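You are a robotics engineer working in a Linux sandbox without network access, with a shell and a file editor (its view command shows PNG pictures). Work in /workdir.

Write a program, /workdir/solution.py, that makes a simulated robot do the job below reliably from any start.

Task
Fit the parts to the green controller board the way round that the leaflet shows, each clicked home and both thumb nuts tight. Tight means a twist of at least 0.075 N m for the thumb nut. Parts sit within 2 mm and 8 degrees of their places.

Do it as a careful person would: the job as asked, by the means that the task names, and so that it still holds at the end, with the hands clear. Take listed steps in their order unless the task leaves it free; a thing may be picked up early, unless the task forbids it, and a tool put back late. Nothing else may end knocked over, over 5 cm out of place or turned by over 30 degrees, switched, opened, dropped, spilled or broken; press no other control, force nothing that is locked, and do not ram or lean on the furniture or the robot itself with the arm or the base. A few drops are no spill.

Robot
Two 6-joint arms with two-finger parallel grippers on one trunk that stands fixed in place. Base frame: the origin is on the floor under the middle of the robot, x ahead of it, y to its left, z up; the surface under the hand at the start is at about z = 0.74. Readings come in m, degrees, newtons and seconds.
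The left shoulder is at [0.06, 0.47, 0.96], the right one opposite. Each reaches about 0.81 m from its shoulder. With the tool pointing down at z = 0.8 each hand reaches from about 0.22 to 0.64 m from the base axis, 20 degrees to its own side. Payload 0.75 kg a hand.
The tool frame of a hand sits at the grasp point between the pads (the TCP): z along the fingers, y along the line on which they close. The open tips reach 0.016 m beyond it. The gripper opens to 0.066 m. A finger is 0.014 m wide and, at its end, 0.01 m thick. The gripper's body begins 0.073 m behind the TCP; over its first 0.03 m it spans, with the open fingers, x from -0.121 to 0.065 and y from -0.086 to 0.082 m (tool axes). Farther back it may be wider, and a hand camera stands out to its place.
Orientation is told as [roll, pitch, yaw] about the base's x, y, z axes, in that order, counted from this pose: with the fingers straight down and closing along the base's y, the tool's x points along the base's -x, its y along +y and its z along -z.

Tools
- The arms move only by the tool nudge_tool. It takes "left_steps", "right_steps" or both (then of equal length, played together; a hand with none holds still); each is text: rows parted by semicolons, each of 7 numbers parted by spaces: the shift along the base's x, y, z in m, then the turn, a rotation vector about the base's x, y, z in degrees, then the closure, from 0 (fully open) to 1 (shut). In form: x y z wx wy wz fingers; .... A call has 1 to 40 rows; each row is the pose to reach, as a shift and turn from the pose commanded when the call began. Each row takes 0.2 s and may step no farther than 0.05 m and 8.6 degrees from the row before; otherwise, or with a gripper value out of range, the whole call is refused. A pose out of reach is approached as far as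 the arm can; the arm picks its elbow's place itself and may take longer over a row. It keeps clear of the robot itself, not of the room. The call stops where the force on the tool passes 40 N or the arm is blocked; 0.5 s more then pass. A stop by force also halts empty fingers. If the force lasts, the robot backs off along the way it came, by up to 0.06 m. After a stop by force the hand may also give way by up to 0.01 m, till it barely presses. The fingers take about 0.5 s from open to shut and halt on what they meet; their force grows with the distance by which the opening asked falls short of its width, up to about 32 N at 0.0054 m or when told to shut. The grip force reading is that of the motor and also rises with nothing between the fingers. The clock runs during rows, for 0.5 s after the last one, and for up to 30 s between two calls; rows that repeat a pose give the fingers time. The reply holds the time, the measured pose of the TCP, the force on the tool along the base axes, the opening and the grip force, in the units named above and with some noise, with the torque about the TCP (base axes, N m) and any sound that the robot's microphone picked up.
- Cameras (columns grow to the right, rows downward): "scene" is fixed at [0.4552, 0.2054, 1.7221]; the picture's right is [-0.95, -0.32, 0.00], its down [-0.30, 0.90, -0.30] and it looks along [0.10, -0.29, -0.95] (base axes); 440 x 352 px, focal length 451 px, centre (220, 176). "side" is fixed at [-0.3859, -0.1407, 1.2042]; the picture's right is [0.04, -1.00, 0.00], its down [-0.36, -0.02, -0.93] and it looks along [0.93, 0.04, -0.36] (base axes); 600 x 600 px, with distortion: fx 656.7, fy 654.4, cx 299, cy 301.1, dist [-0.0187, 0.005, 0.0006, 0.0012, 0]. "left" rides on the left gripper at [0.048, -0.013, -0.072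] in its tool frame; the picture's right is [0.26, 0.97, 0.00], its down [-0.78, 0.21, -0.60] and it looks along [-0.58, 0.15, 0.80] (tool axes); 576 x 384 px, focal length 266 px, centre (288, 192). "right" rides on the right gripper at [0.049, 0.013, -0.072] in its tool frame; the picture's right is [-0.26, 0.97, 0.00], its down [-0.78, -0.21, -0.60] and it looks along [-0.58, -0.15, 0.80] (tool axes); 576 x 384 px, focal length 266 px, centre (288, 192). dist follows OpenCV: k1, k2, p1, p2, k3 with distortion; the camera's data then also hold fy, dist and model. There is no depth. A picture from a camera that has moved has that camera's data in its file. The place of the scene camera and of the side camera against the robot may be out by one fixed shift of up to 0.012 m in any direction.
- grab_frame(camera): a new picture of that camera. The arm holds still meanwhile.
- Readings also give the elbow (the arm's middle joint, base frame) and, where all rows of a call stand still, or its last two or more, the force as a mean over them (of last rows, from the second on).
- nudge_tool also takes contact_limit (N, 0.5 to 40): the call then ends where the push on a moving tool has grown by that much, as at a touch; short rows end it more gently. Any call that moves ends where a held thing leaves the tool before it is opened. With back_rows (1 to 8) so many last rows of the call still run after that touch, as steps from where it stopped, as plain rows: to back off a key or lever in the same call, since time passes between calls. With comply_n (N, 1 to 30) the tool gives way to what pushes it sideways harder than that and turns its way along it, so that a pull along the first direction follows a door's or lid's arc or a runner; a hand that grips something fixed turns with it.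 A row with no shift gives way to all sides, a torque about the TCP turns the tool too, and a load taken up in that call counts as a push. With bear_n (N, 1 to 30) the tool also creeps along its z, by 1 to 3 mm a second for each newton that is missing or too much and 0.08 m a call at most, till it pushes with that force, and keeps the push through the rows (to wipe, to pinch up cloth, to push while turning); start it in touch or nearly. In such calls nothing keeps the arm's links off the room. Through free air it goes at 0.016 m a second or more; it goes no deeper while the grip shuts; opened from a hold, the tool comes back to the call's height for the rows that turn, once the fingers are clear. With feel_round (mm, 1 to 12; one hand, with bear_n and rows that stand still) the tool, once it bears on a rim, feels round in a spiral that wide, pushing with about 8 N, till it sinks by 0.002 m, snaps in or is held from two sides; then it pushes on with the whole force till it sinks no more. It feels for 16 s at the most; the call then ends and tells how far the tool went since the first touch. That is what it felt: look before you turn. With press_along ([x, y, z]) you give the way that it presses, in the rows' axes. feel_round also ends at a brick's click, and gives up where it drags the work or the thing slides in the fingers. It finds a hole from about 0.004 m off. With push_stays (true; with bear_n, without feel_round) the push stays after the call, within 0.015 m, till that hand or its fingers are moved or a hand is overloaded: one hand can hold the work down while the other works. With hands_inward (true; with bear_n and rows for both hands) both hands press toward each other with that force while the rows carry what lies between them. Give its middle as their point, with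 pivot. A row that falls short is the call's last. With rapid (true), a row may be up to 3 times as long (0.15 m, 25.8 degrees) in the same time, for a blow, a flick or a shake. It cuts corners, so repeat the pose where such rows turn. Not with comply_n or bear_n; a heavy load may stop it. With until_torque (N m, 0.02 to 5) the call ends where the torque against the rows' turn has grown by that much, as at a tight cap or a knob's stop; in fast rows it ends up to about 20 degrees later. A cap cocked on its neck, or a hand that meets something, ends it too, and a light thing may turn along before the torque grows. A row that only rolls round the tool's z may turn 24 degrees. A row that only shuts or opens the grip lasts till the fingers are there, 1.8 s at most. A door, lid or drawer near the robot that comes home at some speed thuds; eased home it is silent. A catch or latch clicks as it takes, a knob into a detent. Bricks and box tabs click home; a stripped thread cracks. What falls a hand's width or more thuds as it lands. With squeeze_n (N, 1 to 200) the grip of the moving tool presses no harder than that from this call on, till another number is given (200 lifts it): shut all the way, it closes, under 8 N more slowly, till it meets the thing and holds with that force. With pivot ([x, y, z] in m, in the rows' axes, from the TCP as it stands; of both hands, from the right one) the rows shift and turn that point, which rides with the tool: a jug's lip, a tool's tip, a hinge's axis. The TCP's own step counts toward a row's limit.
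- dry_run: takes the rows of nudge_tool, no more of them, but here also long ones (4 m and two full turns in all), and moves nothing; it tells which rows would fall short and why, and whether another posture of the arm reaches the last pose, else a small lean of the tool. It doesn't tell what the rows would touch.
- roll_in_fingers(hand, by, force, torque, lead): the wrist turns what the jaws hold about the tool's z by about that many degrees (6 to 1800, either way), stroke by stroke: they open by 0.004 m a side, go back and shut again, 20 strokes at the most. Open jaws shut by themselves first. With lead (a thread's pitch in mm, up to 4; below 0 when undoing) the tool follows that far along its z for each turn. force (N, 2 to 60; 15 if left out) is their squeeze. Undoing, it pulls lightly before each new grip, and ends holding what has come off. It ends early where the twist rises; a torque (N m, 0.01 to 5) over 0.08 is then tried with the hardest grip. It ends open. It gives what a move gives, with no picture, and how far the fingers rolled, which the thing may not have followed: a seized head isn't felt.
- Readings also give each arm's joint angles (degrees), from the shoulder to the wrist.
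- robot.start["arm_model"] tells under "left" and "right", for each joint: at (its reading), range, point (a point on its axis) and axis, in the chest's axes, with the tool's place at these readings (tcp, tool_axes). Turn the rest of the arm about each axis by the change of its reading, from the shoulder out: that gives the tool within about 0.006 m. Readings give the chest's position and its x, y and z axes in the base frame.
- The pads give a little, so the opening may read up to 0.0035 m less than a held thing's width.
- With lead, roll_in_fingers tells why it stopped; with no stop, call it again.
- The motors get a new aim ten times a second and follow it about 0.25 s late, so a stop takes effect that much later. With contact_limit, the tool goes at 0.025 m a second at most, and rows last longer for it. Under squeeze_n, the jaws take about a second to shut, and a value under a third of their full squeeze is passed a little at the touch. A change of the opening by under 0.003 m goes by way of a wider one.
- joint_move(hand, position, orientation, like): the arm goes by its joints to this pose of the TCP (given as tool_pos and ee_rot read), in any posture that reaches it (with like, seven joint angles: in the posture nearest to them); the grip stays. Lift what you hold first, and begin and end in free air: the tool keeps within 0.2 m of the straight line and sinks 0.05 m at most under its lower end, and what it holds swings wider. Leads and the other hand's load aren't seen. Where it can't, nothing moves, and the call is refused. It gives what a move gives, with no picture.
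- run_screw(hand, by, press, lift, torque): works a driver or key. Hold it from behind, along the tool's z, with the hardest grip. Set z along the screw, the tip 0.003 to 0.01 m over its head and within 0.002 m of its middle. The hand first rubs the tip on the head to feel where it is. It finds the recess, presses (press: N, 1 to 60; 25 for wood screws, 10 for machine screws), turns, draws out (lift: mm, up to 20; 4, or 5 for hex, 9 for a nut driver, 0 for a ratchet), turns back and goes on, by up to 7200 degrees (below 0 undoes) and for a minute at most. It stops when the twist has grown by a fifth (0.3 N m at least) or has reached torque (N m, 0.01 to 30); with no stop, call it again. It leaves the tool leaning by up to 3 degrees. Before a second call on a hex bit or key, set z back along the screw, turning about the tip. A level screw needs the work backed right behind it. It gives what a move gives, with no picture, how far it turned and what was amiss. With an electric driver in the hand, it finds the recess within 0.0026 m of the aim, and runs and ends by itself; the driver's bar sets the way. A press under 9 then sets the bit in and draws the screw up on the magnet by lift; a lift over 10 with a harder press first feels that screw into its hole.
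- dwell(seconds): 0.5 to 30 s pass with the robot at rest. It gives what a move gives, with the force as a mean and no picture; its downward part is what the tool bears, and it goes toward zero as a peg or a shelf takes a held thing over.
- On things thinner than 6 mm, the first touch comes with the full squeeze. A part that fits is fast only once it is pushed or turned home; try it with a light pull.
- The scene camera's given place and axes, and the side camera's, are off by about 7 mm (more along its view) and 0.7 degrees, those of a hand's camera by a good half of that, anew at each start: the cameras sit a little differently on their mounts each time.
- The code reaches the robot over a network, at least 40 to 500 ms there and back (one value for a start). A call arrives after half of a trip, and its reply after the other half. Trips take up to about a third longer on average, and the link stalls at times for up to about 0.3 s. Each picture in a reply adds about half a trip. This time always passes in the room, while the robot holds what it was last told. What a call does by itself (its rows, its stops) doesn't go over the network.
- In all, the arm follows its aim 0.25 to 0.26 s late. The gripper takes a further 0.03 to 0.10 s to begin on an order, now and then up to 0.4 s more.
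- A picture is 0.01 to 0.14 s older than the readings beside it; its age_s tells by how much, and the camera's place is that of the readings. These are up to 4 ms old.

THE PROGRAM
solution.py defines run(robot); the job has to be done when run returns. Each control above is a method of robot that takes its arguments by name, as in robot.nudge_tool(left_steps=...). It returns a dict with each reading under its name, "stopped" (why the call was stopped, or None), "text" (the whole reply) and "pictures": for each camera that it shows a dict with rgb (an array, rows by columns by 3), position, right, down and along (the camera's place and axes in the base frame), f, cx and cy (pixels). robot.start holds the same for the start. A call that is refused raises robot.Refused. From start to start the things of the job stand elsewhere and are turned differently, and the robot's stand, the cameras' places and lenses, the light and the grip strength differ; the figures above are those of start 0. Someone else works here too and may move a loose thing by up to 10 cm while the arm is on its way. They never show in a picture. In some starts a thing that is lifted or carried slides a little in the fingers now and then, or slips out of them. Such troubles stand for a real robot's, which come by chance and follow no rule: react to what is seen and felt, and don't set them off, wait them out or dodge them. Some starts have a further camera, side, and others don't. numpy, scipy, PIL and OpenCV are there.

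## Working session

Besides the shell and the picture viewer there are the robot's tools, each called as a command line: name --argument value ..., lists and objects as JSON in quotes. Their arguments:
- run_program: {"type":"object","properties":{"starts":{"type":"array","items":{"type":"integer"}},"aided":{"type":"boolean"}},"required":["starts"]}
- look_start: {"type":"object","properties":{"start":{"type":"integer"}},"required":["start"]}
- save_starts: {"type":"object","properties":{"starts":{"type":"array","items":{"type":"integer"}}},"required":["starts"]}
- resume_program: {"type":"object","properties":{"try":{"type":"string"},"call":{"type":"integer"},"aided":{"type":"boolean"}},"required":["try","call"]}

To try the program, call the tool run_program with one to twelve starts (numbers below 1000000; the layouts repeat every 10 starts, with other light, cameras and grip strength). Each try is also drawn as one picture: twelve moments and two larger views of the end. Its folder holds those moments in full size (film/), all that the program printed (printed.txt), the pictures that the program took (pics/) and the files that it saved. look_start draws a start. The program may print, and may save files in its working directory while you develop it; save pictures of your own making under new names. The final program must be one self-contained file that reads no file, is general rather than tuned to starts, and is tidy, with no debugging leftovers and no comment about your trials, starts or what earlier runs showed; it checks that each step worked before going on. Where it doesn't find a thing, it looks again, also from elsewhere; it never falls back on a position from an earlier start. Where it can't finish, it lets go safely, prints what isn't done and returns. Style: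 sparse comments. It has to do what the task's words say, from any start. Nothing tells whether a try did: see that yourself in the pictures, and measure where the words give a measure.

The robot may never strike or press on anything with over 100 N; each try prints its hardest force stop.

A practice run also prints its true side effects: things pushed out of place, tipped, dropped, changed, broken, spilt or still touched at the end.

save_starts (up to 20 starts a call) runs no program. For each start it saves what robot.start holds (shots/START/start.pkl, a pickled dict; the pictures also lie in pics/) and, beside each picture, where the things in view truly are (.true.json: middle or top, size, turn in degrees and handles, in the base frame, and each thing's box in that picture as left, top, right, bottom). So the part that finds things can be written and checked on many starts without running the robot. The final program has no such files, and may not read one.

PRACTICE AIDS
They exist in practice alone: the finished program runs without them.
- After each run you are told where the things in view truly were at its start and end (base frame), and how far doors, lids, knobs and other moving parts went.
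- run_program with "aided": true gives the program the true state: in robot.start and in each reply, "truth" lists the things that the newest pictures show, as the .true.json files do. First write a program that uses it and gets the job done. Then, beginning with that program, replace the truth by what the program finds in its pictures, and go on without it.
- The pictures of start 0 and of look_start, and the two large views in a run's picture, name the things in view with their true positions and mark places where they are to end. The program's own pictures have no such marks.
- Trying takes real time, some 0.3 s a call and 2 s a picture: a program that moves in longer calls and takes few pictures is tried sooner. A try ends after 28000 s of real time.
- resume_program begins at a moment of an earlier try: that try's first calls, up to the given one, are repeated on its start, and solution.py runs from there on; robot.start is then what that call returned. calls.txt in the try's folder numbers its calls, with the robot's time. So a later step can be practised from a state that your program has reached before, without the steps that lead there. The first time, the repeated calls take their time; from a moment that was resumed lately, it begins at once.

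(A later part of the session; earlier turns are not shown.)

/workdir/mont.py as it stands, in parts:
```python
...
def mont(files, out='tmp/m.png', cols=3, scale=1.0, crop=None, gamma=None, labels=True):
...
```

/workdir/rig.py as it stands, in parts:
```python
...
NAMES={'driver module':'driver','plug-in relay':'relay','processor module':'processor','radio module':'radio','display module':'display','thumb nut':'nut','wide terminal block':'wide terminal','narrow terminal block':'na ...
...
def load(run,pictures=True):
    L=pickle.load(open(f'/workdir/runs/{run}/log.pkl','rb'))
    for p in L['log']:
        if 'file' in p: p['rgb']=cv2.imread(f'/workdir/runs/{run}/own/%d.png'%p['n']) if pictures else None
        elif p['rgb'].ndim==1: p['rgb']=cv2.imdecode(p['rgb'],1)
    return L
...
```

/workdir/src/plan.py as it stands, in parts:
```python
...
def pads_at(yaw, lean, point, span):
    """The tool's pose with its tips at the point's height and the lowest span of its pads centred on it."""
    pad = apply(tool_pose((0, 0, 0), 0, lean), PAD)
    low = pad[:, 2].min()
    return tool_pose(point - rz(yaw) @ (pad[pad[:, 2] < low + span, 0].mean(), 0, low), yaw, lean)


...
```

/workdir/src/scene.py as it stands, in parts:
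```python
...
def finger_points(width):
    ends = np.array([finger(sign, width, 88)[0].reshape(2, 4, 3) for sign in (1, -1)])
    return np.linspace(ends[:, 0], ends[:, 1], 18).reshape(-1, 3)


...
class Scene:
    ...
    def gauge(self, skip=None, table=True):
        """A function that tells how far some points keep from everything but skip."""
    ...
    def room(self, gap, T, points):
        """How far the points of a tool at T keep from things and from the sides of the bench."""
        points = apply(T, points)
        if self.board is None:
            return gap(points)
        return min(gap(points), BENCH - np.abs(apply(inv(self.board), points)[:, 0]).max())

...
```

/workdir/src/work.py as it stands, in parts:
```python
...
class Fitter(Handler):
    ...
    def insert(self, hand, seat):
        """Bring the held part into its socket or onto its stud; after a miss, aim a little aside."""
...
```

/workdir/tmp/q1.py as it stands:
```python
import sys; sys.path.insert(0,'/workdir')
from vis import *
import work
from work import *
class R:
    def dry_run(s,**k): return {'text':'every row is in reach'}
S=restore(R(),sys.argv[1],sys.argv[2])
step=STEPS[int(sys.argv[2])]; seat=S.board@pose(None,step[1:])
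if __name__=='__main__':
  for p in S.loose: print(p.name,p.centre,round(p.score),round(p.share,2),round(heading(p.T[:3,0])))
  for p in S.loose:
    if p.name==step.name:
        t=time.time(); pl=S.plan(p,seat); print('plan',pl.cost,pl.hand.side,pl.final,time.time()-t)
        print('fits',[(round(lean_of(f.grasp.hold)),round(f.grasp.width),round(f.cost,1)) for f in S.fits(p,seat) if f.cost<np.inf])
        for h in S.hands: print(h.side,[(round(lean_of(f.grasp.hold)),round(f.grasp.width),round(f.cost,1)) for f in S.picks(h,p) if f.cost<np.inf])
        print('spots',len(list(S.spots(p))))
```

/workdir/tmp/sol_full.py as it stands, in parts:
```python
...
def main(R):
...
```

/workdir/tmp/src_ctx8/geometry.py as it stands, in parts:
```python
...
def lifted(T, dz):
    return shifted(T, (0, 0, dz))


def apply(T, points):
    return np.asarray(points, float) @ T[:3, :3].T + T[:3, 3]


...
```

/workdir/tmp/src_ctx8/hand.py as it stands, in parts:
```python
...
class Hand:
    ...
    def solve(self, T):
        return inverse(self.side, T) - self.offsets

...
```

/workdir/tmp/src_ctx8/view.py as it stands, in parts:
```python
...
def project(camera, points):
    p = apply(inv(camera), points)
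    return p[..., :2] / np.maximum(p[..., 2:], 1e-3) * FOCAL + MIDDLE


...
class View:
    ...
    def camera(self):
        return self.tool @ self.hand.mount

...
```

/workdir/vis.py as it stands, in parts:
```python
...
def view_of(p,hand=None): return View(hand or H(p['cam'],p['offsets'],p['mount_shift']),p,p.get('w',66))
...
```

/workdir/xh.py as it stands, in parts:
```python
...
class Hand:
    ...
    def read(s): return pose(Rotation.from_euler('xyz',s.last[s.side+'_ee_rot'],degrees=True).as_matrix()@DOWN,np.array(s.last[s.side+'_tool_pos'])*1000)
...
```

```bash
cd /workdir; cat > tmp/q3.py <<'E'
import sys; sys.argv[1:]=['031_start63','5']
exec(open('/workdir/tmp/q1.py').read().split("if __name__")[0])
p=[p for p in S.loose if p.name=='processor'][0]; h=S.main; gap=S.gauge(p)
print(S.main.reply.keys())
for shift in (0,-12):
  c=apply(p.T,(shift,0,6.3))
  print('shift',shift,c)
  for lean in range(30,67,6):
    row=[]
    for yaw in range(-14,87,10):
        T=pads_at(yaw,lean,c,4.6); q=h.solve(T)
        body=min(S.room(gap,lifted(T,z),BODY) for z in (0,15,35)); f=min(S.room(gap,lifted(T,z),finger_points(50)) for z in (0,15,35))
        row.append('%4.1f/%3.0f/%3.0f'%(q[1],q[2],body))
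    print(lean,' '.join(row))
print('yaws',list(range(-14,87,10)))
E
python tmp/q3.py; python - <<'E'
import pickle
s=pickle.load(open('/workdir/shots/3/start.pkl','rb'))
for j in s['arm_model']['right']['joints'] if 'joints' in s['arm_model']['right'] else [s['arm_model']['right']]: print(j)
E
```

```text
dict_keys(['stopped', 'text', 'clock', 'left_tool_pos', 'left_ee_rot', 'left_force', 'left_ft_torque', 'left_gripper_width', 'left_finger_force', 'left_joint angles', 'left_elbow', 'right_tool_pos', 'right_ee_rot', 'right_force', 'right_ft_torque', 'right_gripper_width', 'right_finger_force', 'right_joint angles', 'right_elbow', "right joints allow a turn about the tool's z of", 'chest position', 'chest axes', 'truth'])
shift 0 [646.16 -71.91 746.3 ]
30 81.1/ 11/ 33 81.2/ 11/ 31 81.2/ 11/ 30 81.2/ 11/ 17 81.2/ 11/ 13 81.2/ 11/ 16 81.2/ 11/ 19 81.2/ 11/ 17 81.2/ 11/ 13 81.1/ 11/ 14 81.1/ 11/ 26
36 82.2/ 11/ 24 82.3/ 11/ 21 82.3/ 11/ 21 72.2/ 31/ 15 69.6/ 37/  7 69.0/ 38/  8 70.3/ 35/ 10 74.0/ 28/  9 82.3/ 11/  7 82.2/ 11/  9 82.2/ 11/ 22
42 83.5/ 11/ 15 83.6/ 11/ 10 71.9/ 35/ 10 67.6/ 44/ 10 65.6/ 48/ -2 65.1/ 49/  1 66.1/ 47/  3 68.8/ 41/  3 74.5/ 29/ -3 83.6/ 11/  8 83.4/ 11/ 11
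48 84.9/ 11/  9 76.6/ 28/ -0 69.1/ 44/ -1 65.4/ 51/ -1 63.5/ 55/ -1 63.1/ 56/ -8 64.0/ 54/ -3 66.5/ 49/ -4 71.2/ 39/ -7 85.1/ 11/ -1 84.9/ 11/ -0
54 86.6/ 11/  2 74.6/ 36/ -5 68.2/ 49/ -8 64.7/ 57/-12 62.8/ 61/-12 62.4/ 62/-10 63.3/ 60/ -8 65.7/ 54/-12 70.1/ 45/-12 78.8/ 27/ -8 86.5/ 11/-16
60 88.4/ 11/ -5 74.6/ 39/-11 68.5/ 53/-15 65.0/ 60/-15 63.2/ 64/-15 62.8/ 65/-15 63.7/ 63/-15 66.1/ 58/-15 70.3/ 49/-15 78.3/ 32/-13 88.2/ 11/-34
66 90.3/ 11/-10 75.8/ 41/-15 69.7/ 54/-15 66.3/ 62/-15 64.5/ 66/-15 64.0/ 67/-15 64.9/ 65/-15 67.3/ 60/-15 71.5/ 50/-14 79.4/ 33/-29 90.1/ 11/-49
shift -12 [645.29 -83.88 746.3 ]
30 81.1/ 11/ 29 81.2/ 11/ 29 81.2/ 11/ 23 78.2/ 17/  9 73.7/ 26/  8 73.1/ 27/ 10 75.2/ 23/ 11 81.2/ 11/  9 81.2/ 11/  8 81.2/ 11/ 13 81.1/ 11/ 23
36 82.2/ 11/ 21 82.3/ 11/ 20 73.1/ 30/ 17 68.7/ 39/  5 66.8/ 43/ -2 66.4/ 43/  4 67.6/ 41/  5 70.6/ 35/  1 78.0/ 20/ -2 82.3/ 11/ 12 82.2/ 11/ 14
42 83.5/ 11/ 10 75.5/ 27/ 10 68.6/ 41/  7 65.2/ 49/  5 63.5/ 52/ -4 63.2/ 53/ -4 64.2/ 51/ -4 66.7/ 45/ -4 71.5/ 36/ -5 83.6/ 11/  9 83.5/ 11/  3
48 85.0/ 11/  1 72.3/ 37/ -1 66.6/ 49/ -1 63.4/ 56/ -3 61.8/ 59/ -6 61.5/ 60/ -4 62.5/ 58/ -4 64.9/ 53/ -6 69.1/ 44/ -5 77.7/ 26/  0 84.9/ 11/ -8
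54 86.7/ 11/ -4 71.4/ 42/ -9 66.0/ 54/-12 62.9/ 60/-12 61.3/ 64/-12 61.0/ 65/-12 62.0/ 63/-12 64.3/ 57/-12 68.4/ 49/-12 75.8/ 33/ -6 86.5/ 11/-24
60 83.1/ 22/ -8 71.7/ 46/-15 66.5/ 57/-15 63.4/ 64/-15 61.8/ 67/-15 61.5/ 68/-15 62.5/ 66/-15 64.8/ 61/-15 68.8/ 52/-15 76.0/ 37/-21 88.3/ 11/-42
66 84.2/ 23/-15 73.1/ 47/-15 67.8/ 58/-15 64.7/ 66/-15 63.1/ 69/-15 62.8/ 70/-15 63.8/ 68/-15 66.1/ 62/-15 70.2/ 53/-15 77.3/ 38/-37 90.1/ 11/-48
yaws [-14, -4, 6, 16, 26, 36, 46, 56, 66, 76, 86]
{'at': [-0.14, -3.91, 0.0, 99.14, 0.04, 85.46, -0.26], 'range': [[-175.0, 175.0], [-104.0, 70.0], [0.0, 0.0], [2.0, 178.0], [-175.0, 175.0], [-105.0, 126.0], [-175.0, 175.0]], 'point': [[0.06, -0.47, -0.048], [0.06, -0.47, 0.0], [0.06, -0.47, 0.0], [0.099, -0.4701, 0.3034], [0.2981, -0.4706, 0.2851], [0.3977, -0.4708, 0.276], [0.3965, -0.4708, 0.1713]], 'axis': [[0.0, 0.0, 1.0], [0.0025, 1.0, 0.0], [0.0, 0.0, 0.0], [0.0025, 1.0, 0.0], [0.9958, -0.0025, -0.0911], [0.0026, 1.0, 0.0006], [-0.012, 0.0007, -0.9999]], 'slides': [False, False, False, False, False, False, False], 'tcp': [0.3954, -0.4707, 0.0763], 'tool_axes': [[-0.9999, -0.0012, 0.0112], [-0.0012, 1.0, 0.0007], [-0.0112, 0.0007, -0.9999]]}
```

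```bash
cd /workdir; awk '$1>=255 && $1<=690' runs/031_start60/notes.txt | cut -c1-150
```

```text
256 STEP 5 processor
260 helper 82
262 helper 75
264 helper 77
266 helper 43
266 waists [0.0 0.1] [-0.1 -0.1 -0.0]
270 inspect processor 590 0.74 [1.4 0.8 -0.0] 0.00 [623.8 21.6 747.0]
270 plan processor left False 22 42 [623.8 21.6 747.0]
276   sight 566 0.66 [-0.4 0.2 -0.0]
280   down [0.3 -0.1 0.2] 0.00
281   sight 407 0.64 [-0.4 0.7 -0.8]
282   width -0.80 -0.75 0.82
283   hand 349 0.59 -1.30
286 SETBACK the arm stopped short: stopped in row 12 (left hand): the held thing left the tool; the commanded pose is now the measured one
287 LOST
314 inspect processor 488 0.61 [0.2 -0.7 -4.2] 172 [328.7 -136.1 747.2]
320 plan processor right False 43 142 [328.7 -136.1 747.2]
325   sight 477 0.72 [-0.4 -0.1 0.4]
339   down [0.7 2.9 -2.7] 13
339 SETBACK the fingers did not get round the processor
357 inspect processor 471 0.62 [0.1 -0.1 -0.2] 173 [328.8 -135.8 747.1]
363 plan processor right False 47 143 [328.8 -135.8 747.1]
368   sight 471 0.73 [-0.5 -0.3 0.4]
382   down [0.9 1.6 -2.6] 13
382 SETBACK the fingers did not get round the processor
400 inspect processor 471 0.63 [0.6 0.3 -0.3] 173 [328.8 -136.1 746.9]
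406 plan processor right False 52 143 [328.8 -136.1 746.9]
411   sight 467 0.70 [-0.7 -0.3 0.3]
425   down [0.8 2.3 -2.0] 13
425 SETBACK the fingers did not get round the processor
443 inspect processor 461 0.60 [0.6 0.4 -0.3] 172 [328.8 -135.9 747.1]
449 plan processor right False 53 158 [328.8 -135.9 747.1]
454   sight 384 0.67 [0.6 -0.1 0.5]
468   down [1.0 0.2 -1.8] 14
469   sight 311 0.67 [-0.2 0.0 0.1]
470   width -1.71 13 -0.53
471   hand 290 0.63 1.40
474   hand 560 0.65 0.30
478   set down [0.2 -0.0 -0.6]
512 inspect processor -16 0.21 [19.4 -16.0 71.0] 101 [283.8 -55.6 764.9]
512 SETBACK the processor is not where it was
528 inspect processor 470 0.65 [-0.0 -0.7 -0.6] 0.00 [312.4 -201.1 747.0]
528 plan processor right True 0.90 -6.00 [312.4 -201.1 747.0]
533   sight 671 0.71 [0.1 -0.2 -0.1]
537   down [1.0 0.3 1.0] 0.83
538   sight 512 0.63 [-0.0 -0.0 -0.0]
539   width -1.00 0.47 0.14
540   hand 436 0.63 -0.40
543   hand 419 0.59 -0.10
543   board 30 [-0.1 -0.6 0.2 -0.0 0.2 0.1]
552   over [-0.1 0.1 -0.2] (0, 0)
553     in [-0.3 0.3 5.6] 7.80
554     0 [-0.9 0.7 4.7] 9.20 False
555     5 [-1.1 0.8 4.2] 12 False
556     5 [-0.6 0.5 3.1] 17 False
557     5 [-0.3 0.7 2.5] 21 False
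557 MISS
562   hand 447 0.59 -0.10
562   board 30 [0.1 -0.6 0.3 -0.2 0.2 0.1]
566   over [0.1 -0.5 0.8] (-1.7, 0)
567     in [-3.2 -0.1 5.8] 8.20
568     0 [-2.0 0.3 5.5] 9.00 False
569     5 [-2.3 0.2 4.8] 11 False
570     5 [-1.6 0.5 2.4] 16 False
571     5 [-1.5 0.5 2.4] 16 False
572     5 [-1.4 0.5 2.4] 18 False
573     5 [-1.5 0.5 2.2] 26 False
580   placed 0.94 0.64 [-3.7 0.6]
588   press 3.24 [-0.6 -0.1 -0.7]
590     0 [-0.6 0.5 2.7] 8.80 False
591     5 [-1.0 0.6 2.5] 13 False
592     5 [-1.1 0.6 2.4] 15 False
593     5 [-1.0 0.6 2.2] 20 False
594     5 [-0.7 0.7 2.0] 23 False
595     5 [-0.2 0.6 1.8] 24 False
596     5 [0.2 0.6 1.6] 26 False
601   placed 0.97 0.64 [-5.9 1.1]
601 ASTRAY
613 inspect processor 347 0.65 [-5.5 1.8 -2.2] 10 [566.4 -174.5 774.4]
613 plan processor right False 10 -2.83 [566.4 -174.5 774.4]
618   sight 737 0.74 [-0.6 -0.3 1.3]
622   down [0.7 -0.3 1.2] 28
623   sight 720 0.73 [-0.1 -0.1 -0.1]
624   width 0.04 28 -1.21
625   hand 634 0.70 -0.20
628   hand 258 0.63 0.20
632   set down [0.1 0.6 0.1]
650 inspect processor 433 0.65 [0.4 -0.3 1.4] 0.00 [303.4 -232.7 747.0]
650 plan processor right True 0.75 3.00 [303.4 -232.7 747.0]
653   sight 643 0.68 [-0.6 0.2 -1.1]
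657   down [-0.7 0.0 0.7] 0.76
658   sight 549 0.64 [0.2 -0.4 -0.0]
659   width -1.20 0.53 1.12
660   hand 471 0.65 0.10
663   hand 556 0.73 1.30
663 SLID 2.78
663   board None [0.0 -0.0 0.0 0.0 0.0 -0.0]
677   over [0.3 0.3 -0.2] (0, 0)
678     in [-0.4 -0.2 5.7] 7.30
679     0 [-0.7 -0.0 5.0] 8.90 False
680     5 [-1.0 -0.0 2.7] 6.30 False
681     5 [-1.1 -0.0 2.5] 13 False
682     5 [-0.6 -0.1 -0.5] 14 True
685 STEP 6 radio
689 inspect radio 304 0.71 [-0.2 0.5 0.9] 0.00 [450.5 -97.1 751.5]
689 plan radio right True 0.64 -6.00 [450.5 -97.1 751.5]
```

```bash
cd /workdir; cat > tmp/ins.py <<'E'
import sys,glob,re
for d in sorted(sum((glob.glob(f'/workdir/runs/{r}*') for r in sys.argv[1:]),[])):
    L=[l.replace('[',' ').replace(']',' ').split() for l in open(d+'/notes.txt')]; name=None
    for i,w in enumerate(L):
        if len(w)<2: continue
        if w[1]=='plan': name=w[2]; lean=w[-4] 
        if w[1]=='over' :
            j=i+1; seq=[]
            while j<len(L) and L[j][1] in('in','0','5','pull'):
                if L[j][1]!='pull': seq.append(L[j])
                j+=1
            if not seq: continue
            snap=seq[-1][-1]=='True'
            if not snap and (name!='nut' or L[j][1]=='MISS'):
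                nxt=[x for x in L[j:j+3] if x[1] in('MISS','placed','SETBACK')]
                print(d[-11:],w[0],name,'lean',lean,''.join(w[5:]),'xy',seq[0][2],seq[0][3],'|',' '.join('%s/%s'%(s[4],s[5][:3]) for s in seq),'->',' '.join(nxt[0][1:]) if nxt else '')
E
python tmp/ins.py 029 030 031 | cut -c1-190
```

```text
029_start42 394 processor lean 3.00 0.00.00.0 xy -0.6 0.5 | 5.6/6.4 4.3/9.6 3.3/11 1.5/12 1.1/16 1.1/20 -> placed 1.19 0.74 -1.0 0.4
029_start43 430 relay lean 0.00 0.00.00.0 xy -0.1 0.2 | 3.9/4.5 2.6/9.8 2.5/9.8 2.4/12 2.3/17 2.2/21 -> placed 1.05 0.63 -2.8 0.8
029_start45 491 relay lean 18 0.00.00.0 xy 0.6 -0.1 | 7.2/8.8 7.0/11 6.4/17 5.9/18 -> MISS
029_start45 503 relay lean 18 0.50.50.0 xy 0.4 1.6 | 7.9/8.3 8.0/10 7.8/15 7.7/18 7.7/20 -> MISS
029_start45 516 relay lean 18 0.50.50.0 xy -1.1 1.3 | 7.0/6.2 6.7/11 6.4/13 6.2/16 6.1/20 -> MISS
029_start45 529 relay lean 18 0.20.50.0 xy 0.4 1.3 | 7.8/10 8.0/10 7.9/12 7.9/14 7.8/17 6.5/22 -> MISS
029_start46 475 radio lean 12 0.00.00.0 xy 0.4 -0.5 | 5.3/5.7 4.2/9.1 1.0/12 1.0/16 0.9/18 1.0/17 0.8/25 -> SETBACK row 1 steps farther than a row can; nothing moved
029_start47 310 processor lean 0.00 0.00.00.0 xy 0.5 -0.5 | 4.1/7.3 3.3/9.8 2.2/13 1.5/14 0.2/18 0.2/21 -> placed 1.10 0.75 1.0 0.0
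029_start48 500 nut lean 0.00 0.00.00.0 xy -1.5 0.6 | 2.6/12 -> MISS
030_start50 135 processor lean 3.00 (0,0) xy -0.9 -0.3 | 4.6/8.7 4.1/11 1.7/12 1.6/14 1.0/20 -> placed 0.71 0.57 1.4 -0.6
031_start60 552 processor lean -6.00 (0,0) xy -0.3 0.3 | 5.6/7.8 4.7/9.2 4.2/12 3.1/17 2.5/21 -> MISS
031_start60 566 processor lean -6.00 (-1.7,0) xy -3.2 -0.1 | 5.8/8.2 5.5/9.0 4.8/11 2.4/16 2.4/16 2.4/18 2.2/26 -> placed 0.94 0.64 -3.7 0.6
031_start62 384 radio lean -6.00 (0,0) xy -0.8 -0.2 | 5.6/5.4 5.1/9.2 3.2/11 1.3/12 1.0/18 -> placed 0.90 0.63 -0.4 0.4
031_start66 165 driver lean -24 (0,0) xy -1.4 0.8 | 4.9/5.5 4.6/8.2 4.3/12 4.1/14 4.0/16 3.4/20 -> MISS
031_start66 189 driver lean -24 (-1.7,0) xy -2.1 0.4 | 4.1/4.6 4.0/7.0 3.6/13 3.7/13 3.6/16 3.7/16 3.4/22 -> MISS
031_start66 899 nut lean -0.00 (0,0) xy -1.1 0.1 | 2.9/12 -> MISS
031_start77 238 relay lean -18 (0,0) xy 1.5 0.7 | 5.8/6.3 5.5/10 5.4/13 5.2/15 5.1/19 -> MISS
031_start77 261 relay lean -18 (-1.7,0) xy 0.4 0.4 | 6.3/7.3 6.0/12 5.9/14 4.9/20 -> MISS
031_start77 1053 knob lean -6.00 (0,0) xy 0.1 0.1 | 11.1/7.2 10.6/19 -> MISS
031_start77 1063 knob lean -6.00 (-1.7,0) xy -1.4 -0.4 | 11.6/6.2 11.4/16 11.4/16 11.2/22 -> MISS
031_start77 1080 knob lean -6.00 (1.7,0) xy 2.0 1.4 | 11.6/7.2 11.3/16 11.2/16 11.2/19 -> MISS
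031_start77 1092 knob lean -6.00 (0,-1.2) xy 0.4 -0.9 | 11.3/5.9 10.9/16 11.1/16 11.1/18 11.0/24 -> MISS
031_start77 1105 knob lean -6.00 (0,1.2) xy -0.9 1.4 | 11.0/6.6 10.7/18 -> MISS
031_start79 181 processor lean -18 (0,0) xy -0.9 0.6 | 5.0/6.4 4.8/6.1 4.0/11 3.8/16 3.4/19 -> MISS
031_start79 195 processor lean -18 (-1.7,0) xy -1.7 -0.2 | 5.0/6.0 4.9/7.3 4.8/9.9 3.3/13 3.2/16 3.2/20 -> MISS
031_start79 209 processor lean -18 (1.7,0) xy 1.4 0.1 | 5.5/5.8 4.0/7.1 3.2/14 3.3/14 3.2/20 -> MISS
031_start79 233 processor lean -18 (0,-1.2) xy -0.0 -1.1 | 5.7/5.5 4.5/6.5 3.3/10 3.2/14 3.2/18 3.1/18 -> MISS
031_start79 248 processor lean -18 (0,1.2) xy -0.6 0.3 | 4.7/6.5 3.5/7.9 3.4/11 3.4/14 3.3/20 -> MISS
031_start79 628 wide lean -18 (0,0) xy -0.2 0.1 | 5.9/5.5 5.5/9.9 0.9/9.5 0.9/12 0.7/16 0.7/22 -> placed 0.72 0.59 -0.3 0.8
```

```bash
cd /workdir; awk '$1>=295 && $1<=1150' runs/031_start77/notes.txt | grep -v "sight\|  hand\| in \[\|False$" | cut -c1-120 | head -90
```

```text
295   width -1.20 -0.77 180
300 DROP fuse
300 SETBACK test drop
301 LOST
319 inspect fuse 35 0.38 [13.8 5.7 79.8] 101 [532.0 97.1 763.2]
319 plan fuse left False inf None [532.0 97.1 763.2]
319 SETBACK the fuse is out of reach
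329 inspect fuse 31 0.38 [-2.9 0.9 9.3] 85 [532.6 97.4 765.3]
329 plan fuse left False inf None [532.6 97.4 765.3]
329 SETBACK the fuse is out of reach
341 inspect fuse 196 0.46 [-1.8 2.9 6.0] 176 [364.3 18.8 751.4]
351 plan fuse left False 50 148 [364.3 18.8 751.4]
371   down [1.1 -3.0 1.8] 20
371 SETBACK the fingers did not get round the fuse
386 helper 76
388 helper 87
390 helper 114
392 helper 88
392 waists [0.6 -0.5] [1.1 0.0 0.2]
416 inspect fuse 189 0.51 [-0.1 0.7 179.3] 177 [368.9 21.6 751.3]
428 plan fuse left False 50 150 [368.9 21.6 751.3]
433 SETBACK the fuse is not where it was
447 inspect fuse 195 0.50 [1.2 0.1 2.1] 179 [369.3 21.8 751.2]
459 plan fuse right False 51 144 [369.3 21.8 751.2]
479   down [1.0 1.2 0.3] 22
481   width -1.52 22 -3.41
489   set down [1.3 -0.7 -0.3]
494 plan fuse left False inf None [424.2 -209.7 751.0]
494 SETBACK the fuse is out of reach
494 plan fuse left False inf None [424.2 -209.7 751.0]
494 SETBACK the fuse is out of reach
508 inspect fuse 276 0.50 [0.2 -1.1 -100.9] 90 [444.8 -0.5 747.2]
510 plan fuse left False 22 102 [444.8 -0.5 747.2]
519   down [-0.3 0.7 -0.5] 4.54
521   width -4.81 4.35 -0.05
526 SLID 1.20
530   set down [0.4 -0.8 0.7]
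549 inspect fuse 267 0.47 [0.4 -1.5 1.9] 91 [423.1 2.0 747.2]
550 plan fuse left False 13 67 [423.1 2.0 747.2]
564   down [0.3 0.0 -0.0] 5.52
566   width -4.88 6.30 0.01
575   set down [0.6 -0.8 1.4]
597 inspect fuse 196 0.57 [0.4 1.2 -179.3] 179 [409.5 0.3 751.1]
600 plan fuse left False 48 145 [409.5 0.3 751.1]
619   down [0.8 -2.8 3.2] 21
619 SETBACK the fingers did not get round the fuse
636 inspect fuse 189 0.54 [-0.4 -0.1 1.5] 179 [409.3 -0.0 751.1]
639 plan fuse left False 51 150 [409.3 -0.0 751.1]
658   down [-0.4 -0.6 0.4] 20
660   width -1.62 21 1.30
668   set down [2.0 -1.0 -0.2]
694 inspect fuse 42 0.37 [0.9 -1.3 -148.0] 67 [535.6 99.9 768.5]
694 plan fuse left False inf None [535.6 99.9 768.5]
694 SETBACK the fuse is out of reach
694 STEP 13 knob
700 inspect knob 31 0.54 [0.2 0.5 0.0] 0.00 [316.9 111.2 748.5]
700 plan knob left True 0.68 -6.00 [316.9 111.2 748.5]
706 SETBACK the knob is not where it was
710 inspect knob -7.06 0.20 [1.4 -10.5 -0.6] 0.00 [331.1 120.2 748.5]
710 SETBACK the knob is not where it was
716 inspect knob 41 0.61 [-0.2 -0.1 0.0] 0.00 [316.7 111.6 748.5]
716 plan knob left True 0.66 -6.00 [316.7 111.6 748.5]
730   down [0.1 -0.3 -0.1] -1.21
732   width -1.40 -0.82 -60
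739 DROP knob
739 SETBACK test drop
740 LOST
760 inspect knob 21 0.45 [-0.2 1.4 0.3] 179 [427.3 115.8 748.7]
760 plan knob left False 50 149 [427.3 115.8 748.7]
765 SETBACK the knob is not where it was
780 inspect knob 17 0.43 [0.5 -0.1 28.6] 178 [427.4 115.8 748.8]
780 SETBACK the knob is not where it was
884 inspect knob -2.86 0.24 [2.7 5.7 39.9] 61 [192.7 -61.7 759.6]
884 SETBACK the knob is not where it was
947 inspect knob 2.50 0.27 [16.3 -11.0 -148.4] 20 [296.4 -63.0 758.1]
947 SETBACK the knob is not where it was
1005 inspect knob -8.60 0.15 [7.1 -8.3 171.6] 115 [283.8 -38.9 754.5]
1005 SETBACK the knob is not where it was
1029 inspect knob 21 0.44 [-0.1 0.1 0.0] 0.00 [427.7 115.7 748.5]
1029 plan knob left True 0.70 -6.00 [427.7 115.7 748.5]
1043   down [-0.7 0.2 -1.7] -0.64
1045   width -1.10 -0.59 -40
1049 SLID 1.72
1049   board 57 [0.6 0.5 -1.3 0.6 0.1 0.1]
1053   over [-0.1 0.1 -0.7] (0, 0)
1055 MISS
1059   board 59 [1.1 0.3 -1.8 0.7 0.2 0.1]
1063   over [-0.1 0.2 -0.6] (-1.7, 0)
1067 MISS
1071   board 59 [0.8 0.2 -1.9 0.8 0.0 0.1]
```

```bash
cd /workdir; cat > tmp/tr.py <<'E'
"""true history of a part: tr.py RUN NAME"""
import sys; sys.path.insert(0,'/workdir')
from rig import *
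L=load(sys.argv[1],False); last=[]
for p in L['log']:
    if p['tag'].startswith(('over','shut')): continue
    for t in p['truth'] or []:
        if NAMES.get(t['name'])==sys.argv[2]:
            k=np.r_[np.array(t['centre'])*1000,t['tilt']/5]
            if all(np.linalg.norm(k-o)>3 for o in last[-3:]):
                last.append(k); print(p['n'],p['tag'],k[:3],'tilt',t['tilt'],'yaw',t['yaw'])
E
python tmp/tr.py 031_start77 fuse; python tmp/tr.py 031_start77 knob; sed -n 1p runs/031_start77/notes.txt
```

```text
6  [363.  24. 751.] tilt 0 yaw -94.0
497 free [438.   2. 747.] tilt 90 yaw 149.0
538 free [416.   5. 747.] tilt 90 yaw -179.0
583 free [402.   4. 751.] tilt 0 yaw 180.0
675 free [324. 511. 746.] tilt 90 yaw -146.0
6  [308. 115. 748.] tilt 0 yaw -8.0
743 free [419. 120. 748.] tilt 180 yaw 5.0
1125 inspect knob [355.  55. 748.] tilt 180 yaw -46.0
41 left [-0.0 0.2 -0.8 -3.3 -2.1 -1.2] [8.3 -2.8 -5.3 -0.5 0.3 -0.5] [530.2 192.4 762.1] -92
```

```bash
cd /workdir; cat > tmp/ov.py <<'E'
"""crops of inspect views round a point: ov.py RUN name call x y z [call x y z ...]"""
import sys; sys.path.insert(0,'/workdir')
from vis import *
L=load(sys.argv[1]); a=list(map(float,sys.argv[3:])); sh=SHAPES[sys.argv[2]]; ims=[]
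for n,x,y,z in np.reshape(a,(-1,4)):
    for p in [p for p in L['log'] if p['n']<=n][-3:]:
        v=view_of(p); c=np.array([x,y,z]); u,w=project(v.camera,c); r=int(266*(sh.radius+12)/norm(v.camera[:3,3]-c))
        im=cv2.getRectSubPix(p['rgb'],(2*r,2*r),(u,w))[::-1,::-1,::-1]; im=cv2.resize(im,(230,230),interpolation=cv2.INTER_CUBIC)
        cv2.putText(im,'%d'%p['n'],(2,11),0,0.4,(0,0,255),1); ims.append(im)
mont(ims,cols=6)
E
python tmp/ov.py 031_start77 fuse 319 532 97 763 341 364 19 751 508 445 0 747 597 409 0 751 760 427 116 748 780 427 116 748 1029 427 116 748 700 317 111 748
```

```text
(no output)
```

View /workdir/tmp/m.png

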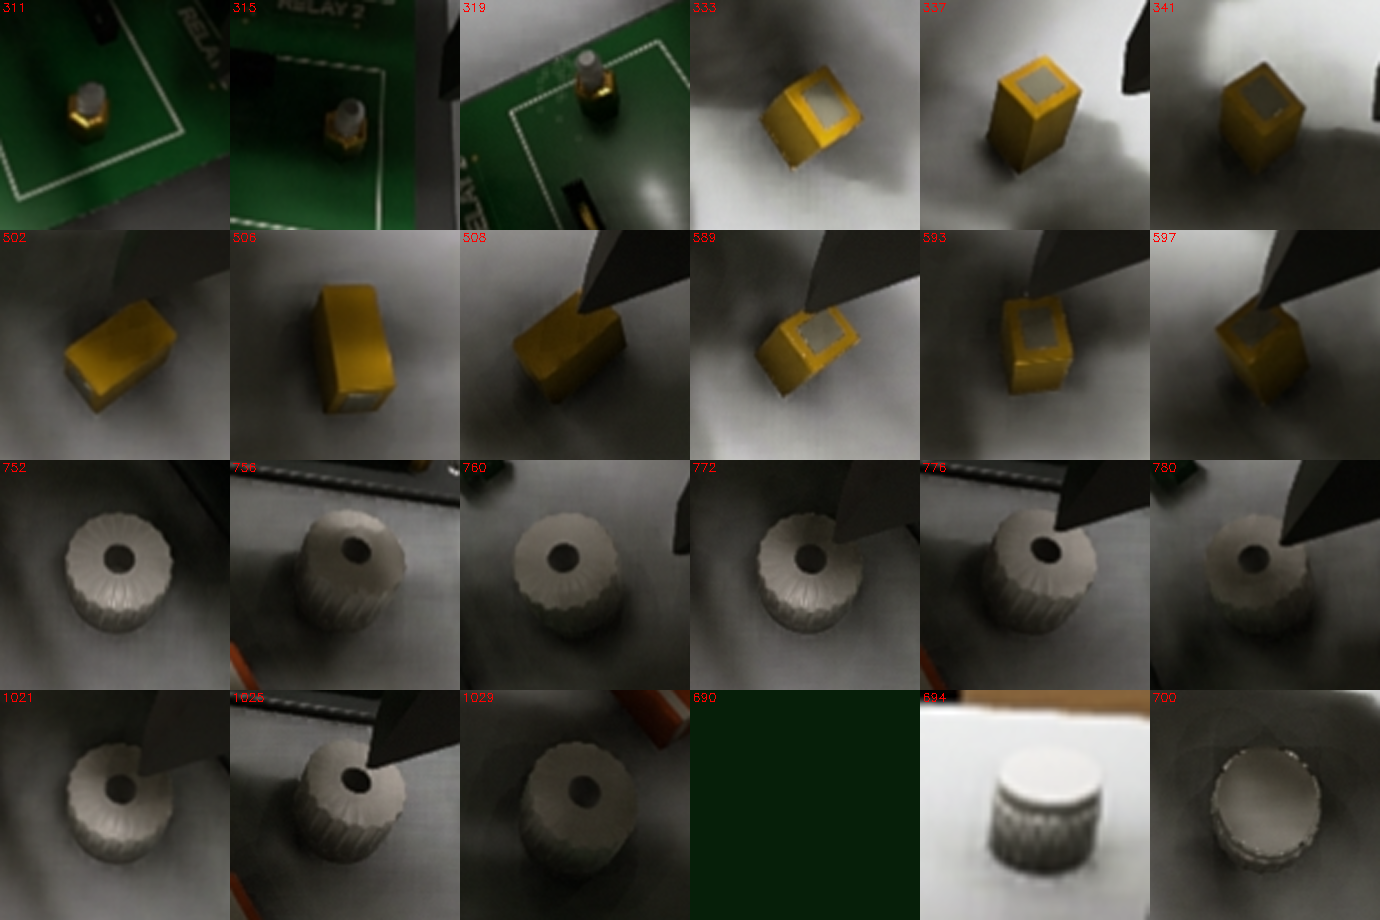

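```bash
cd /workdir; awk '$1>=80 && $1<=1360' runs/031_start79/notes.txt | grep -v "sight\|  hand\| in \[\|False$\|board\|over\|MISS" | cut -c1-110 | grep -v "SETBACK" | head -100; for n in processor radio "wide terminal" "narrow terminal"; do echo $n; python tmp/tr.py 031_start79 "$n"; done
```

```text
84 DROP processor
85 LOST
105 inspect processor 626 0.67 [1.7 1.2 0.0] 0.00 [614.4 83.9 747.0]
105 plan processor left False 23 30 [614.4 83.9 747.0]
124   down [0.5 -0.4 0.8] 1.26
126   width -1.00 1.59 0.03
134   set down [0.8 -0.6 -0.4]
151 inspect processor 616 0.61 [0.6 0.1 -1.0] 0.00 [445.7 4.4 747.0]
151 plan processor right True 1.78 -18 [445.7 4.4 747.0]
170   down [0.7 1.3 2.5] 0.80
172   width -1.20 0.62 -0.21
263   set down [0.5 0.1 0.0]
277 inspect processor 473 0.57 [0.4 -1.0 -0.6] 0.00 [479.9 -62.6 747.0]
277 plan processor right True 2.03 18 [479.9 -62.6 747.0]
286   down [0.2 1.1 0.3] 0.25
288   width -1.00 0.03 -1.85
301     5 [0.7 0.0 -0.2] 15 True
304 STEP 6 radio
310 inspect radio 307 0.72 [-0.2 0.5 -2.6] 0.00 [312.0 -72.6 751.5]
312 plan radio right True 0.88 -6.00 [312.0 -72.6 751.5]
319   down [-0.7 -0.1 -1.7] 0.76
321   width -1.40 0.40 -0.62
328 DROP radio
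329 LOST
349 inspect radio 241 0.62 [2.0 -8.6 -68.9] 148 [668.8 -15.3 747.3]
349 plan radio right False inf None [668.8 -15.3 747.3]
361 inspect radio 218 0.61 [-0.3 0.2 0.1] 147 [669.0 -15.1 747.1]
361 plan radio right False inf None [669.0 -15.1 747.1]
380 inspect radio 143 0.14 [-34.6 -27.8 176.9] 176 [318.1 19.7 753.3]
392 inspect radio 258 0.18 [4.0 -15.0 -110.1] 165 [370.5 -263.3 752.4]
404 inspect radio 189 0.25 [3.7 17.9 35.3] 139 [572.3 -51.4 757.8]
420 inspect radio 264 0.25 [-3.4 23.2 -94.6] 155 [372.1 -262.2 761.2]
425 inspect radio 42 0.37 [5.1 -5.7 -59.7] 74 [173.8 -378.0 759.2]
426 plan radio right False inf None [173.8 -378.0 759.2]
435 inspect radio 22 0.31 [-5.2 -7.7 -7.0] 82 [157.1 -376.2 752.8]
451 inspect radio 227 0.21 [11.8 -20.1 -118.7] 163 [567.2 -59.7 757.6]
476 inspect radio 238 0.18 [0.5 -15.9 -6.8] 164 [373.1 -258.5 753.3]
505 inspect radio 211 0.58 [0.4 -0.6 0.9] 149 [668.5 -15.6 747.4]
505 plan radio right False inf None [668.5 -15.6 747.4]
522 inspect radio 65 0.23 [5.4 9.0 1.3] 89 [173.6 -166.8 757.7]
526 inspect radio 55 0.31 [-7.5 -2.1 -128.7] 72 [171.2 -390.2 754.1]
526 STEP 10 wide terminal
530 inspect wide terminal 295 0.70 [0.1 0.3 -1.6] 0.00 [408.9 -182.0 751.5]
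530 plan wide terminal right True 1.61 -18 [408.9 -182.0 751.5]
539   down [0.2 0.6 -0.9] 0.11
541   width -1.15 0.09 -1.25
546 DROP wide terminal
547 LOST
570 inspect wide terminal 363 0.57 [-0.4 -6.4 -61.4] 50 [395.8 -178.6 749.0]
572 plan wide terminal right False 11 -38 [395.8 -178.6 749.0]
581   down [0.2 -0.8 0.1] 2.95
583   width -0.82 2.66 0.33
591   set down [1.6 1.1 0.3]
609 inspect wide terminal 271 0.63 [-0.3 -0.5 -0.7] 0.00 [343.6 -130.7 751.5]
609 plan wide terminal right True 1.35 -18 [343.6 -130.7 751.5]
618   down [0.6 0.1 1.0] 0.60
620   width -1.15 0.42 0.35
641   placed 0.72 0.59 [-0.3 0.8]
648   press 18 [-0.8 -0.2 -1.7]
651     5 [-0.6 0.1 -0.3] 13 True
652 STEP 11 narrow terminal
656 inspect narrow terminal 167 0.61 [0.0 0.0 -1.3] 0.00 [399.1 16.6 751.5]
656 plan narrow terminal right True 0.69 6.00 [399.1 16.6 751.5]
665   down [-0.3 -0.8 -0.8] 0.13
667   width -1.45 0.37 -0.18
674 DROP narrow terminal
675 LOST
691 inspect narrow terminal 255 0.12 [-2.9 -3.4 101.0] 86 [477.7 -208.0 772.3]
706 inspect narrow terminal 225 0.55 [1.6 -0.2 0.2] 89 [491.8 -133.9 747.6]
707 plan narrow terminal right False 12 65 [491.8 -133.9 747.6]
716   down [0.0 1.1 0.5] 9.33
718   width -0.94 9.34 0.01
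726   set down [-0.3 -0.2 0.3]
745 inspect narrow terminal 146 0.51 [-0.3 1.5 -0.0] 93 [393.5 -176.2 748.5]
745 plan narrow terminal right False 13 75 [393.5 -176.2 748.5]
764   down [0.8 1.0 0.7] 11
766   width -0.81 11 -0.17
774   set down [1.4 1.0 1.0]
811 inspect narrow terminal 143 0.52 [0.8 1.0 -0.6] 89 [309.8 -100.5 748.7]
824 plan narrow terminal right False 13 -59 [309.8 -100.5 748.7]
844   down [0.3 0.7 1.1] 9.48
846   width -1.05 9.11 0.03
855   set down [0.8 1.4 0.3]
879 inspect narrow terminal 171 0.45 [0.3 0.1 -1.7] 87 [326.0 -138.2 748.2]
885 plan narrow terminal right False 13 75 [326.0 -138.2 748.2]
895   down [0.9 0.8 -0.2] 9.99
897   width -1.47 9.84 0.08
906   set down [1.4 2.3 1.9]
925 inspect narrow terminal 148 0.47 [-0.9 2.2 1.3] 95 [391.6 -179.0 748.7]
925 plan narrow terminal right False 14 77 [391.6 -179.0 748.7]
934   down [-0.9 -0.9 -0.8] 11
936   width -1.18 12 -0.42
944   set down [2.7 1.0 1.2]
982 inspect narrow terminal 148 0.55 [0.6 0.6 -0.3] 88 [309.7 -100.1 748.5]
998 plan narrow terminal right False 13 -52 [309.7 -100.1 748.5]
1018   down [-0.5 2.7 1.8] 9.26
1052 inspect narrow terminal 153 0.49 [0.3 0.2 -0.5] 89 [309.5 -100.1 748.5]
1069 plan narrow terminal right False 15 77 [309.5 -100.1 748.5]
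1079   down [0.4 1.0 -0.6] 10
1081   width -1.11 10 -0.01
processor
6  [613.  89. 747.] tilt 0 yaw -128.0
143 inspect processor [443.   5. 747.] tilt 0 yaw 169.0
271 inspect processor [477. -61. 747.] tilt 0 yaw 161.0
310 inspect radio [ 601. -141.  772.] tilt 0 yaw -135.0
radio
6  [309. -73. 751.] tilt 0 yaw 27.0
332 free [666. -13. 747.] tilt 146 yaw 131.0
wide terminal
6  [ 406. -181.  751.] tilt 0 yaw -114.0
550 free [ 393. -178.  748.] tilt 51 yaw -114.0
598 free [ 341. -130.  751.] tilt 0 yaw -70.0
641 left wide terminal [572. -98. 775.] tilt 0 yaw -135.0
narrow terminal
6  [396.  18. 751.] tilt 0 yaw -106.0
678 free [ 489. -133.  747.] tilt 90 yaw -155.0
734 free [ 390. -175.  747.] tilt 90 yaw 51.0
781 free [ 307. -100.  747.] tilt 90 yaw -130.0
862 free [ 323. -138.  747.] tilt 90 yaw -70.0
914 free [ 389. -178.  747.] tilt 90 yaw 50.0
1135 free [ 409. -195.  747.] tilt 90 yaw 51.0
1193 free [ 392. -213.  747.] tilt 90 yaw 50.0
1234 free [ 374. -161.  747.] tilt 90 yaw 51.0
1284 free [313. -95. 745.] tilt 90 yaw -2.0
1352 inspect radio [ 389. -177.  745.] tilt 90 yaw 156.0
1732 free [489. -58. 745.] tilt 90 yaw -121.0
1767 inspect narrow terminal [474. -63. 745.] tilt 90 yaw -143.0
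```

```bash
cd /workdir; for s in 60 62 66; do awk '/STEP 8/,/STEP 10/' runs/031_start$s/notes.txt | grep -v "sight\|  hand\| in \[\|board\|inspect\|down\|width" | awk '{ $1=""; printf "%s;", $0 } /STEP|strokes/ {print ""}' | sed 's/ False//g; s/grip //g' | cut -c1-1500; echo; done; grep -h placed runs/031_start6*/notes.txt | cut -d' ' -f2- | tr '\n' ';'
```

```text
 STEP 8 nut;
 plan nut right True 0.46 -0.00 [393.6 -18.9 746.6]; over [-0.5 0.2 0.4] (0, 0); 0 [-0.6 -0.1 0.1] 8.00; 5 [-0.6 -0.0 -0.1] 13; pull -1.09 -8.90; pull -1.09 -12; pull -0.99 -17; placed 0.81 0.63 [-1.2 -0.3]; strokes 0.00 [27.6 37.8 85.0 0.1 56.3 1.3] -150 150;
 centre [0.1 0.8 -0.3]; 16 [1.8 0.3 -0.3]; 300 150 -0.04; centre [0.1 0.4 -0.1]; 15 [1.3 0.3 -0.2]; 600 150 -0.04; centre [-0.5 -0.4 0.5]; 16 [2.1 0.3 -0.6]; 900 150 -0.06; centre [-0.2 0.2 0.4]; 16 [2.4 0.4 -0.6]; 1200 150 -0.05; centre [1.0 0.2 0.2]; 16 [0.8 0.4 -0.3]; 1500 150 -0.03; centre [0.4 0.9 -0.0]; 16 [0.8 0.5 -0.4]; 1800 150 0.01; centre [-0.2 0.2 -0.2]; 16 [2.7 0.3 -0.1]; 2100 150 0.03; centre [-0.0 -0.4 0.4]; 16 [2.4 0.5 -1.2]; 2169 -81 -0.04; centre [0.6 0.4 -0.2]; 16 [0.2 0.3 0.5]; 2187 True -132 -0.02; 16 [0.5 0.3 0.4]; STEP 9 nut;
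 plan nut right 10 42 [558.1 47.9 746.6]; plan nut right True 0.48 -0.00 [455.7 -81.5 746.6]; over [0.1 0.5 0.1] (0, 0); 0 [-0.1 0.0 0.8] 9.50; pull -0.45 -12; pull -0.45 -19; placed 0.72 0.60 [-1.2 -0.3]; strokes 0.00 [25.0 28.4 102.8 0.1 47.9 1.3] -150 150;
 centre [-0.2 -0.3 -0.7]; 16 [-0.3 -0.0 0.8]; 300 150 -0.04; 16 [-0.7 -0.0 0.4]; 600 150 -0.03; 16 [0.1 -0.2 -0.1]; 900 150 0.00; 16 [0.1 0.1 0.1]; 1200 150 -0.01; 15 [-0.3 -0.0 -0.5]; 1500 150 -0.07; 16 [-0.7 -0.0 -0.8]; 1800 150 -0.03; 15 [-1.0 0.1 -0.7]; 2075 125 0.01; centre [0.7 0.0 1.5]; 16 [-0.8 -0.0 -1.4]; 2083 True -142 -0.01; 16 [-0.5 -0.0 -1.3]; STEP 10 wide terminal;

 STEP 8 nut;
 plan nut right 7.26 24 [548.3 -32.2 746.6]; plan nut right True 0.46 -0.00 [455.0 -78.1 746.6]; over [0.3 0.0 0.4] (0, 0); pull -0.05 -8.50; pull 0.05 -12; pull 0.05 -18; placed 0.53 0.36 [0.7 2.8]; strokes 0.00 [26.8 38.3 84.0 1.7 57.8 0.6] -150 150;
 centre [0.6 0.7 0.6]; 16 [-1.5 0.1 -0.9]; 300 150 0.05; centre [0.5 -0.1 0.1]; 16 [-1.3 -0.1 0.1]; 600 150 -0.02; 16 [-0.8 -0.1 -0.1]; 900 150 0.06; centre [0.2 0.7 -0.4]; 16 [-0.7 0.2 0.8]; 1200 150 0.06; 16 [-0.9 -0.1 0.5]; 1500 150 0.02; 16 [-1.2 -0.0 0.4]; 1800 150 0.04; 16 [-1.2 -0.0 -0.2]; 2089 139 -0.01; 15 [-0.7 0.1 -0.1]; 2098 True -141 -0.02; 15 [-0.5 0.1 -0.1]; STEP 9 nut;
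 plan nut right 9.75 36 [575.7 11.9 746.6]; plan nut right True 0.42 -0.00 [441.1 -61.1 746.6]; over [0.2 0.2 0.4] (0, 0); pull -0.10 -12; pull -0.00 -18; placed 0.66 0.59 [0.1 -0.3]; strokes 0.00 [24.2 28.7 102.0 1.7 49.4 0.6] -150 150;
 centre [-0.0 0.1 -0.0]; 16 [-0.6 -0.3 -0.3]; 300 150 0.04; 16 [0.3 -0.5 -0.3]; 600 150 0.09; 16 [0.3 -0.5 -0.6]; 900 150 0.03; 16 [0.1 -0.4 -1.0]; 1200 150 0.09; 16 [0.7 -0.3 -0.7]; 1500 150 -0.07; 16 [0.5 -0.3 -1.0]; 1800 150 -0.04; 16 [0.5 -0.5 -1.1]; 2100 150 0.20; 16 [-0.3 -0.3 -1.1]; 2112 True -138 -0.02; 16 [-0.1 -0.4 -1.1]; STEP 10 wide terminal;

 STEP 8 nut;
 plan nut right 7.59 18 [531.4 -31.5 746.6]; plan nut right True 0.83 3.00 [391.1 -43.3 746.6]; over [1.0 0.4 -0.2] (0, 0); 0 [1.0 -0.3 1.3] 7.70; 5 [0.9 -0.2 1.1] 15; pull -0.30 -7.00; pull -0.20 -17; placed 1.33 0.64 [-0.7 -0.6]; strokes 0.00 [30.1 59.5 42.6 1.1 78.0 -0.4] -150 150;
 centre [0.3 -0.1 0.9]; 16 [-1.0 -0.3 -1.7]; 300 150 0.01; centre [-0.7 -0.4 0.0]; 16 [0.1 -0.4 -2.0]; 600 150 0.04; centre [-0.3 0.4 0.4]; 16 [-0.7 -0.3 -2.0]; 900 150 0.00; centre [-0.8 0.2 -0.6]; 16 [-0.3 -0.0 -1.7]; 1200 150 0.01; 16 [-0.3 -0.1 -1.5]; 1500 150 0.02; centre [0.1 0.5 -1.5]; 16 [-1.1 -0.4 -1.0]; 1800 150 -0.02; centre [1.4 1.2 1.7]; 16 [-1.3 -0.2 -1.9]; 1873 -77 -0.07; 16 [-0.2 -0.1 -1.5]; 1889 -134 0.00; 16 [-0.3 -0.1 -1.4]; 1923 -116 0.04; 16 [0.1 0.0 -1.4]; 1934 -139 -0.02; centre [-1.6 -1.1 -2.8]; 0.00 [3.6 1.0 5.5]; SETBACK the fingers missed the nut; placed 1.41 0.70 [-0.3 -0.5]; strokes 0.00 [30.1 59.5 42.6 1.1 78.0 -0.4] -150 150;
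 centre [-0.3 0.5 -1.4]; 16 [-1.0 -0.2 -1.2]; 1949 -136 0.03; centre [-0.4 -0.8 -0.4]; 16 [0.7 -0.3 1.7]; 1982 -117 -0.01; centre [0.1 0.0 -1.3]; 16 [-0.9 -0.1 -2.1]; 1984 -147 -0.01; centre [-0.1 0.7 -0.3]; 16 [-0.5 -0.2 -2.1]; 1992 -142 -0.04; centre [0.2 -0.5 -1.4]; 16 [0.4 -0.2 2.5]; 2025 -117 0.01; centre [0.9 -0.2 0.6]; 16 [-1.3 -0.3 -0.8]; 2037 True -139 -0.01; centre [-0.5 0.2 0.5]; 15 [0.0 -0.2 -2.1]; STEP 9 nut;
 plan nut left 11 12 [520.9 125.3 746.6]; plan nut right True 0.49 -0.00 [391.1 -43.6 746.6]; over [-0.4 -0.4 -0.7] (0, 0); pull 1.29 -6.00; pull 2.49 -7.10; pull 5.79 -6.80; MISS; over [-0.3 -0.3 -0.2] (-1.7, 0); 0 [-0.5 0.2 0.8] 7.00; 5 [-0.5 0.2 0.8] 9.60; pull -0.20 -9.60; pull -0.10 -14; placed 1.32 0.70 [-0.4 -0.3]; strokes 0.00 [28.2 44.0 73.0 1.1 63.1 -0.4] -150 150;
 centre [-0.4 0.0 0.4]; 16 [0.3 -0.1 -1.1]; 300 150 0.07; 16 [1.0 -0.2 -1.4]; 600 150 -0.02; centre [0.7 -0.5 0.4]; 16 [-1.4 0.0 -0.6]; 900 150 0.05; 16 [-0.3 -0.3 -0.8]; 1200 150 0.05; 15 [-0.8 0.0 -1.0]; 1500 150 0.03; 16 [-1.2 -0.1 -1.5]; 1800 150 0.08; centre [0.3 0.2 -0.5]; 15 [-1.2 -0.1 0.3]; 2066 116 0.03; 16 [-0.1 -0.1 -0.9]; 2093 True -123 -0.03; 16 [-1.3 0.0 -0.5]; STEP 10 wide terminal;

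  placed 0.94 0.64 [-3.7 0.6];  placed 0.97 0.64 [-5.9 1.1];  placed 0.81 0.63 [-1.2 -0.3];  placed 0.72 0.60 [-1.2 -0.3];  placed 1.15 0.68 [-0.5 -0.2];  placed 1.31 0.69 [-0.1 -0.6];  placed 0.90 0.63 [-0.4 0.4];  placed 0.53 0.36 [0.7 2.8];  placed 0.66 0.59 [0.1 -0.3];  placed 1.31 0.73 [-0.8 -0.3];  placed 1.35 0.77 [-1.0 -0.7];  placed 1.25 0.60 [-0.1 -0.3];  placed 1.32 0.67 [-0.1 -0.3];  placed 1.22 0.60 [0.4 -0.2];  placed 1.24 0.59 [0.2 -0.3];  placed 1.33 0.64 [-0.7 -0.6];  placed 1.41 0.70 [-0.3 -0.5];  placed 1.32 0.70 [-0.4 -0.3];  placed 0.88 0.67 [-0.1 -0.2];  placed 0.97 0.73 [0.2 -0.1];
```

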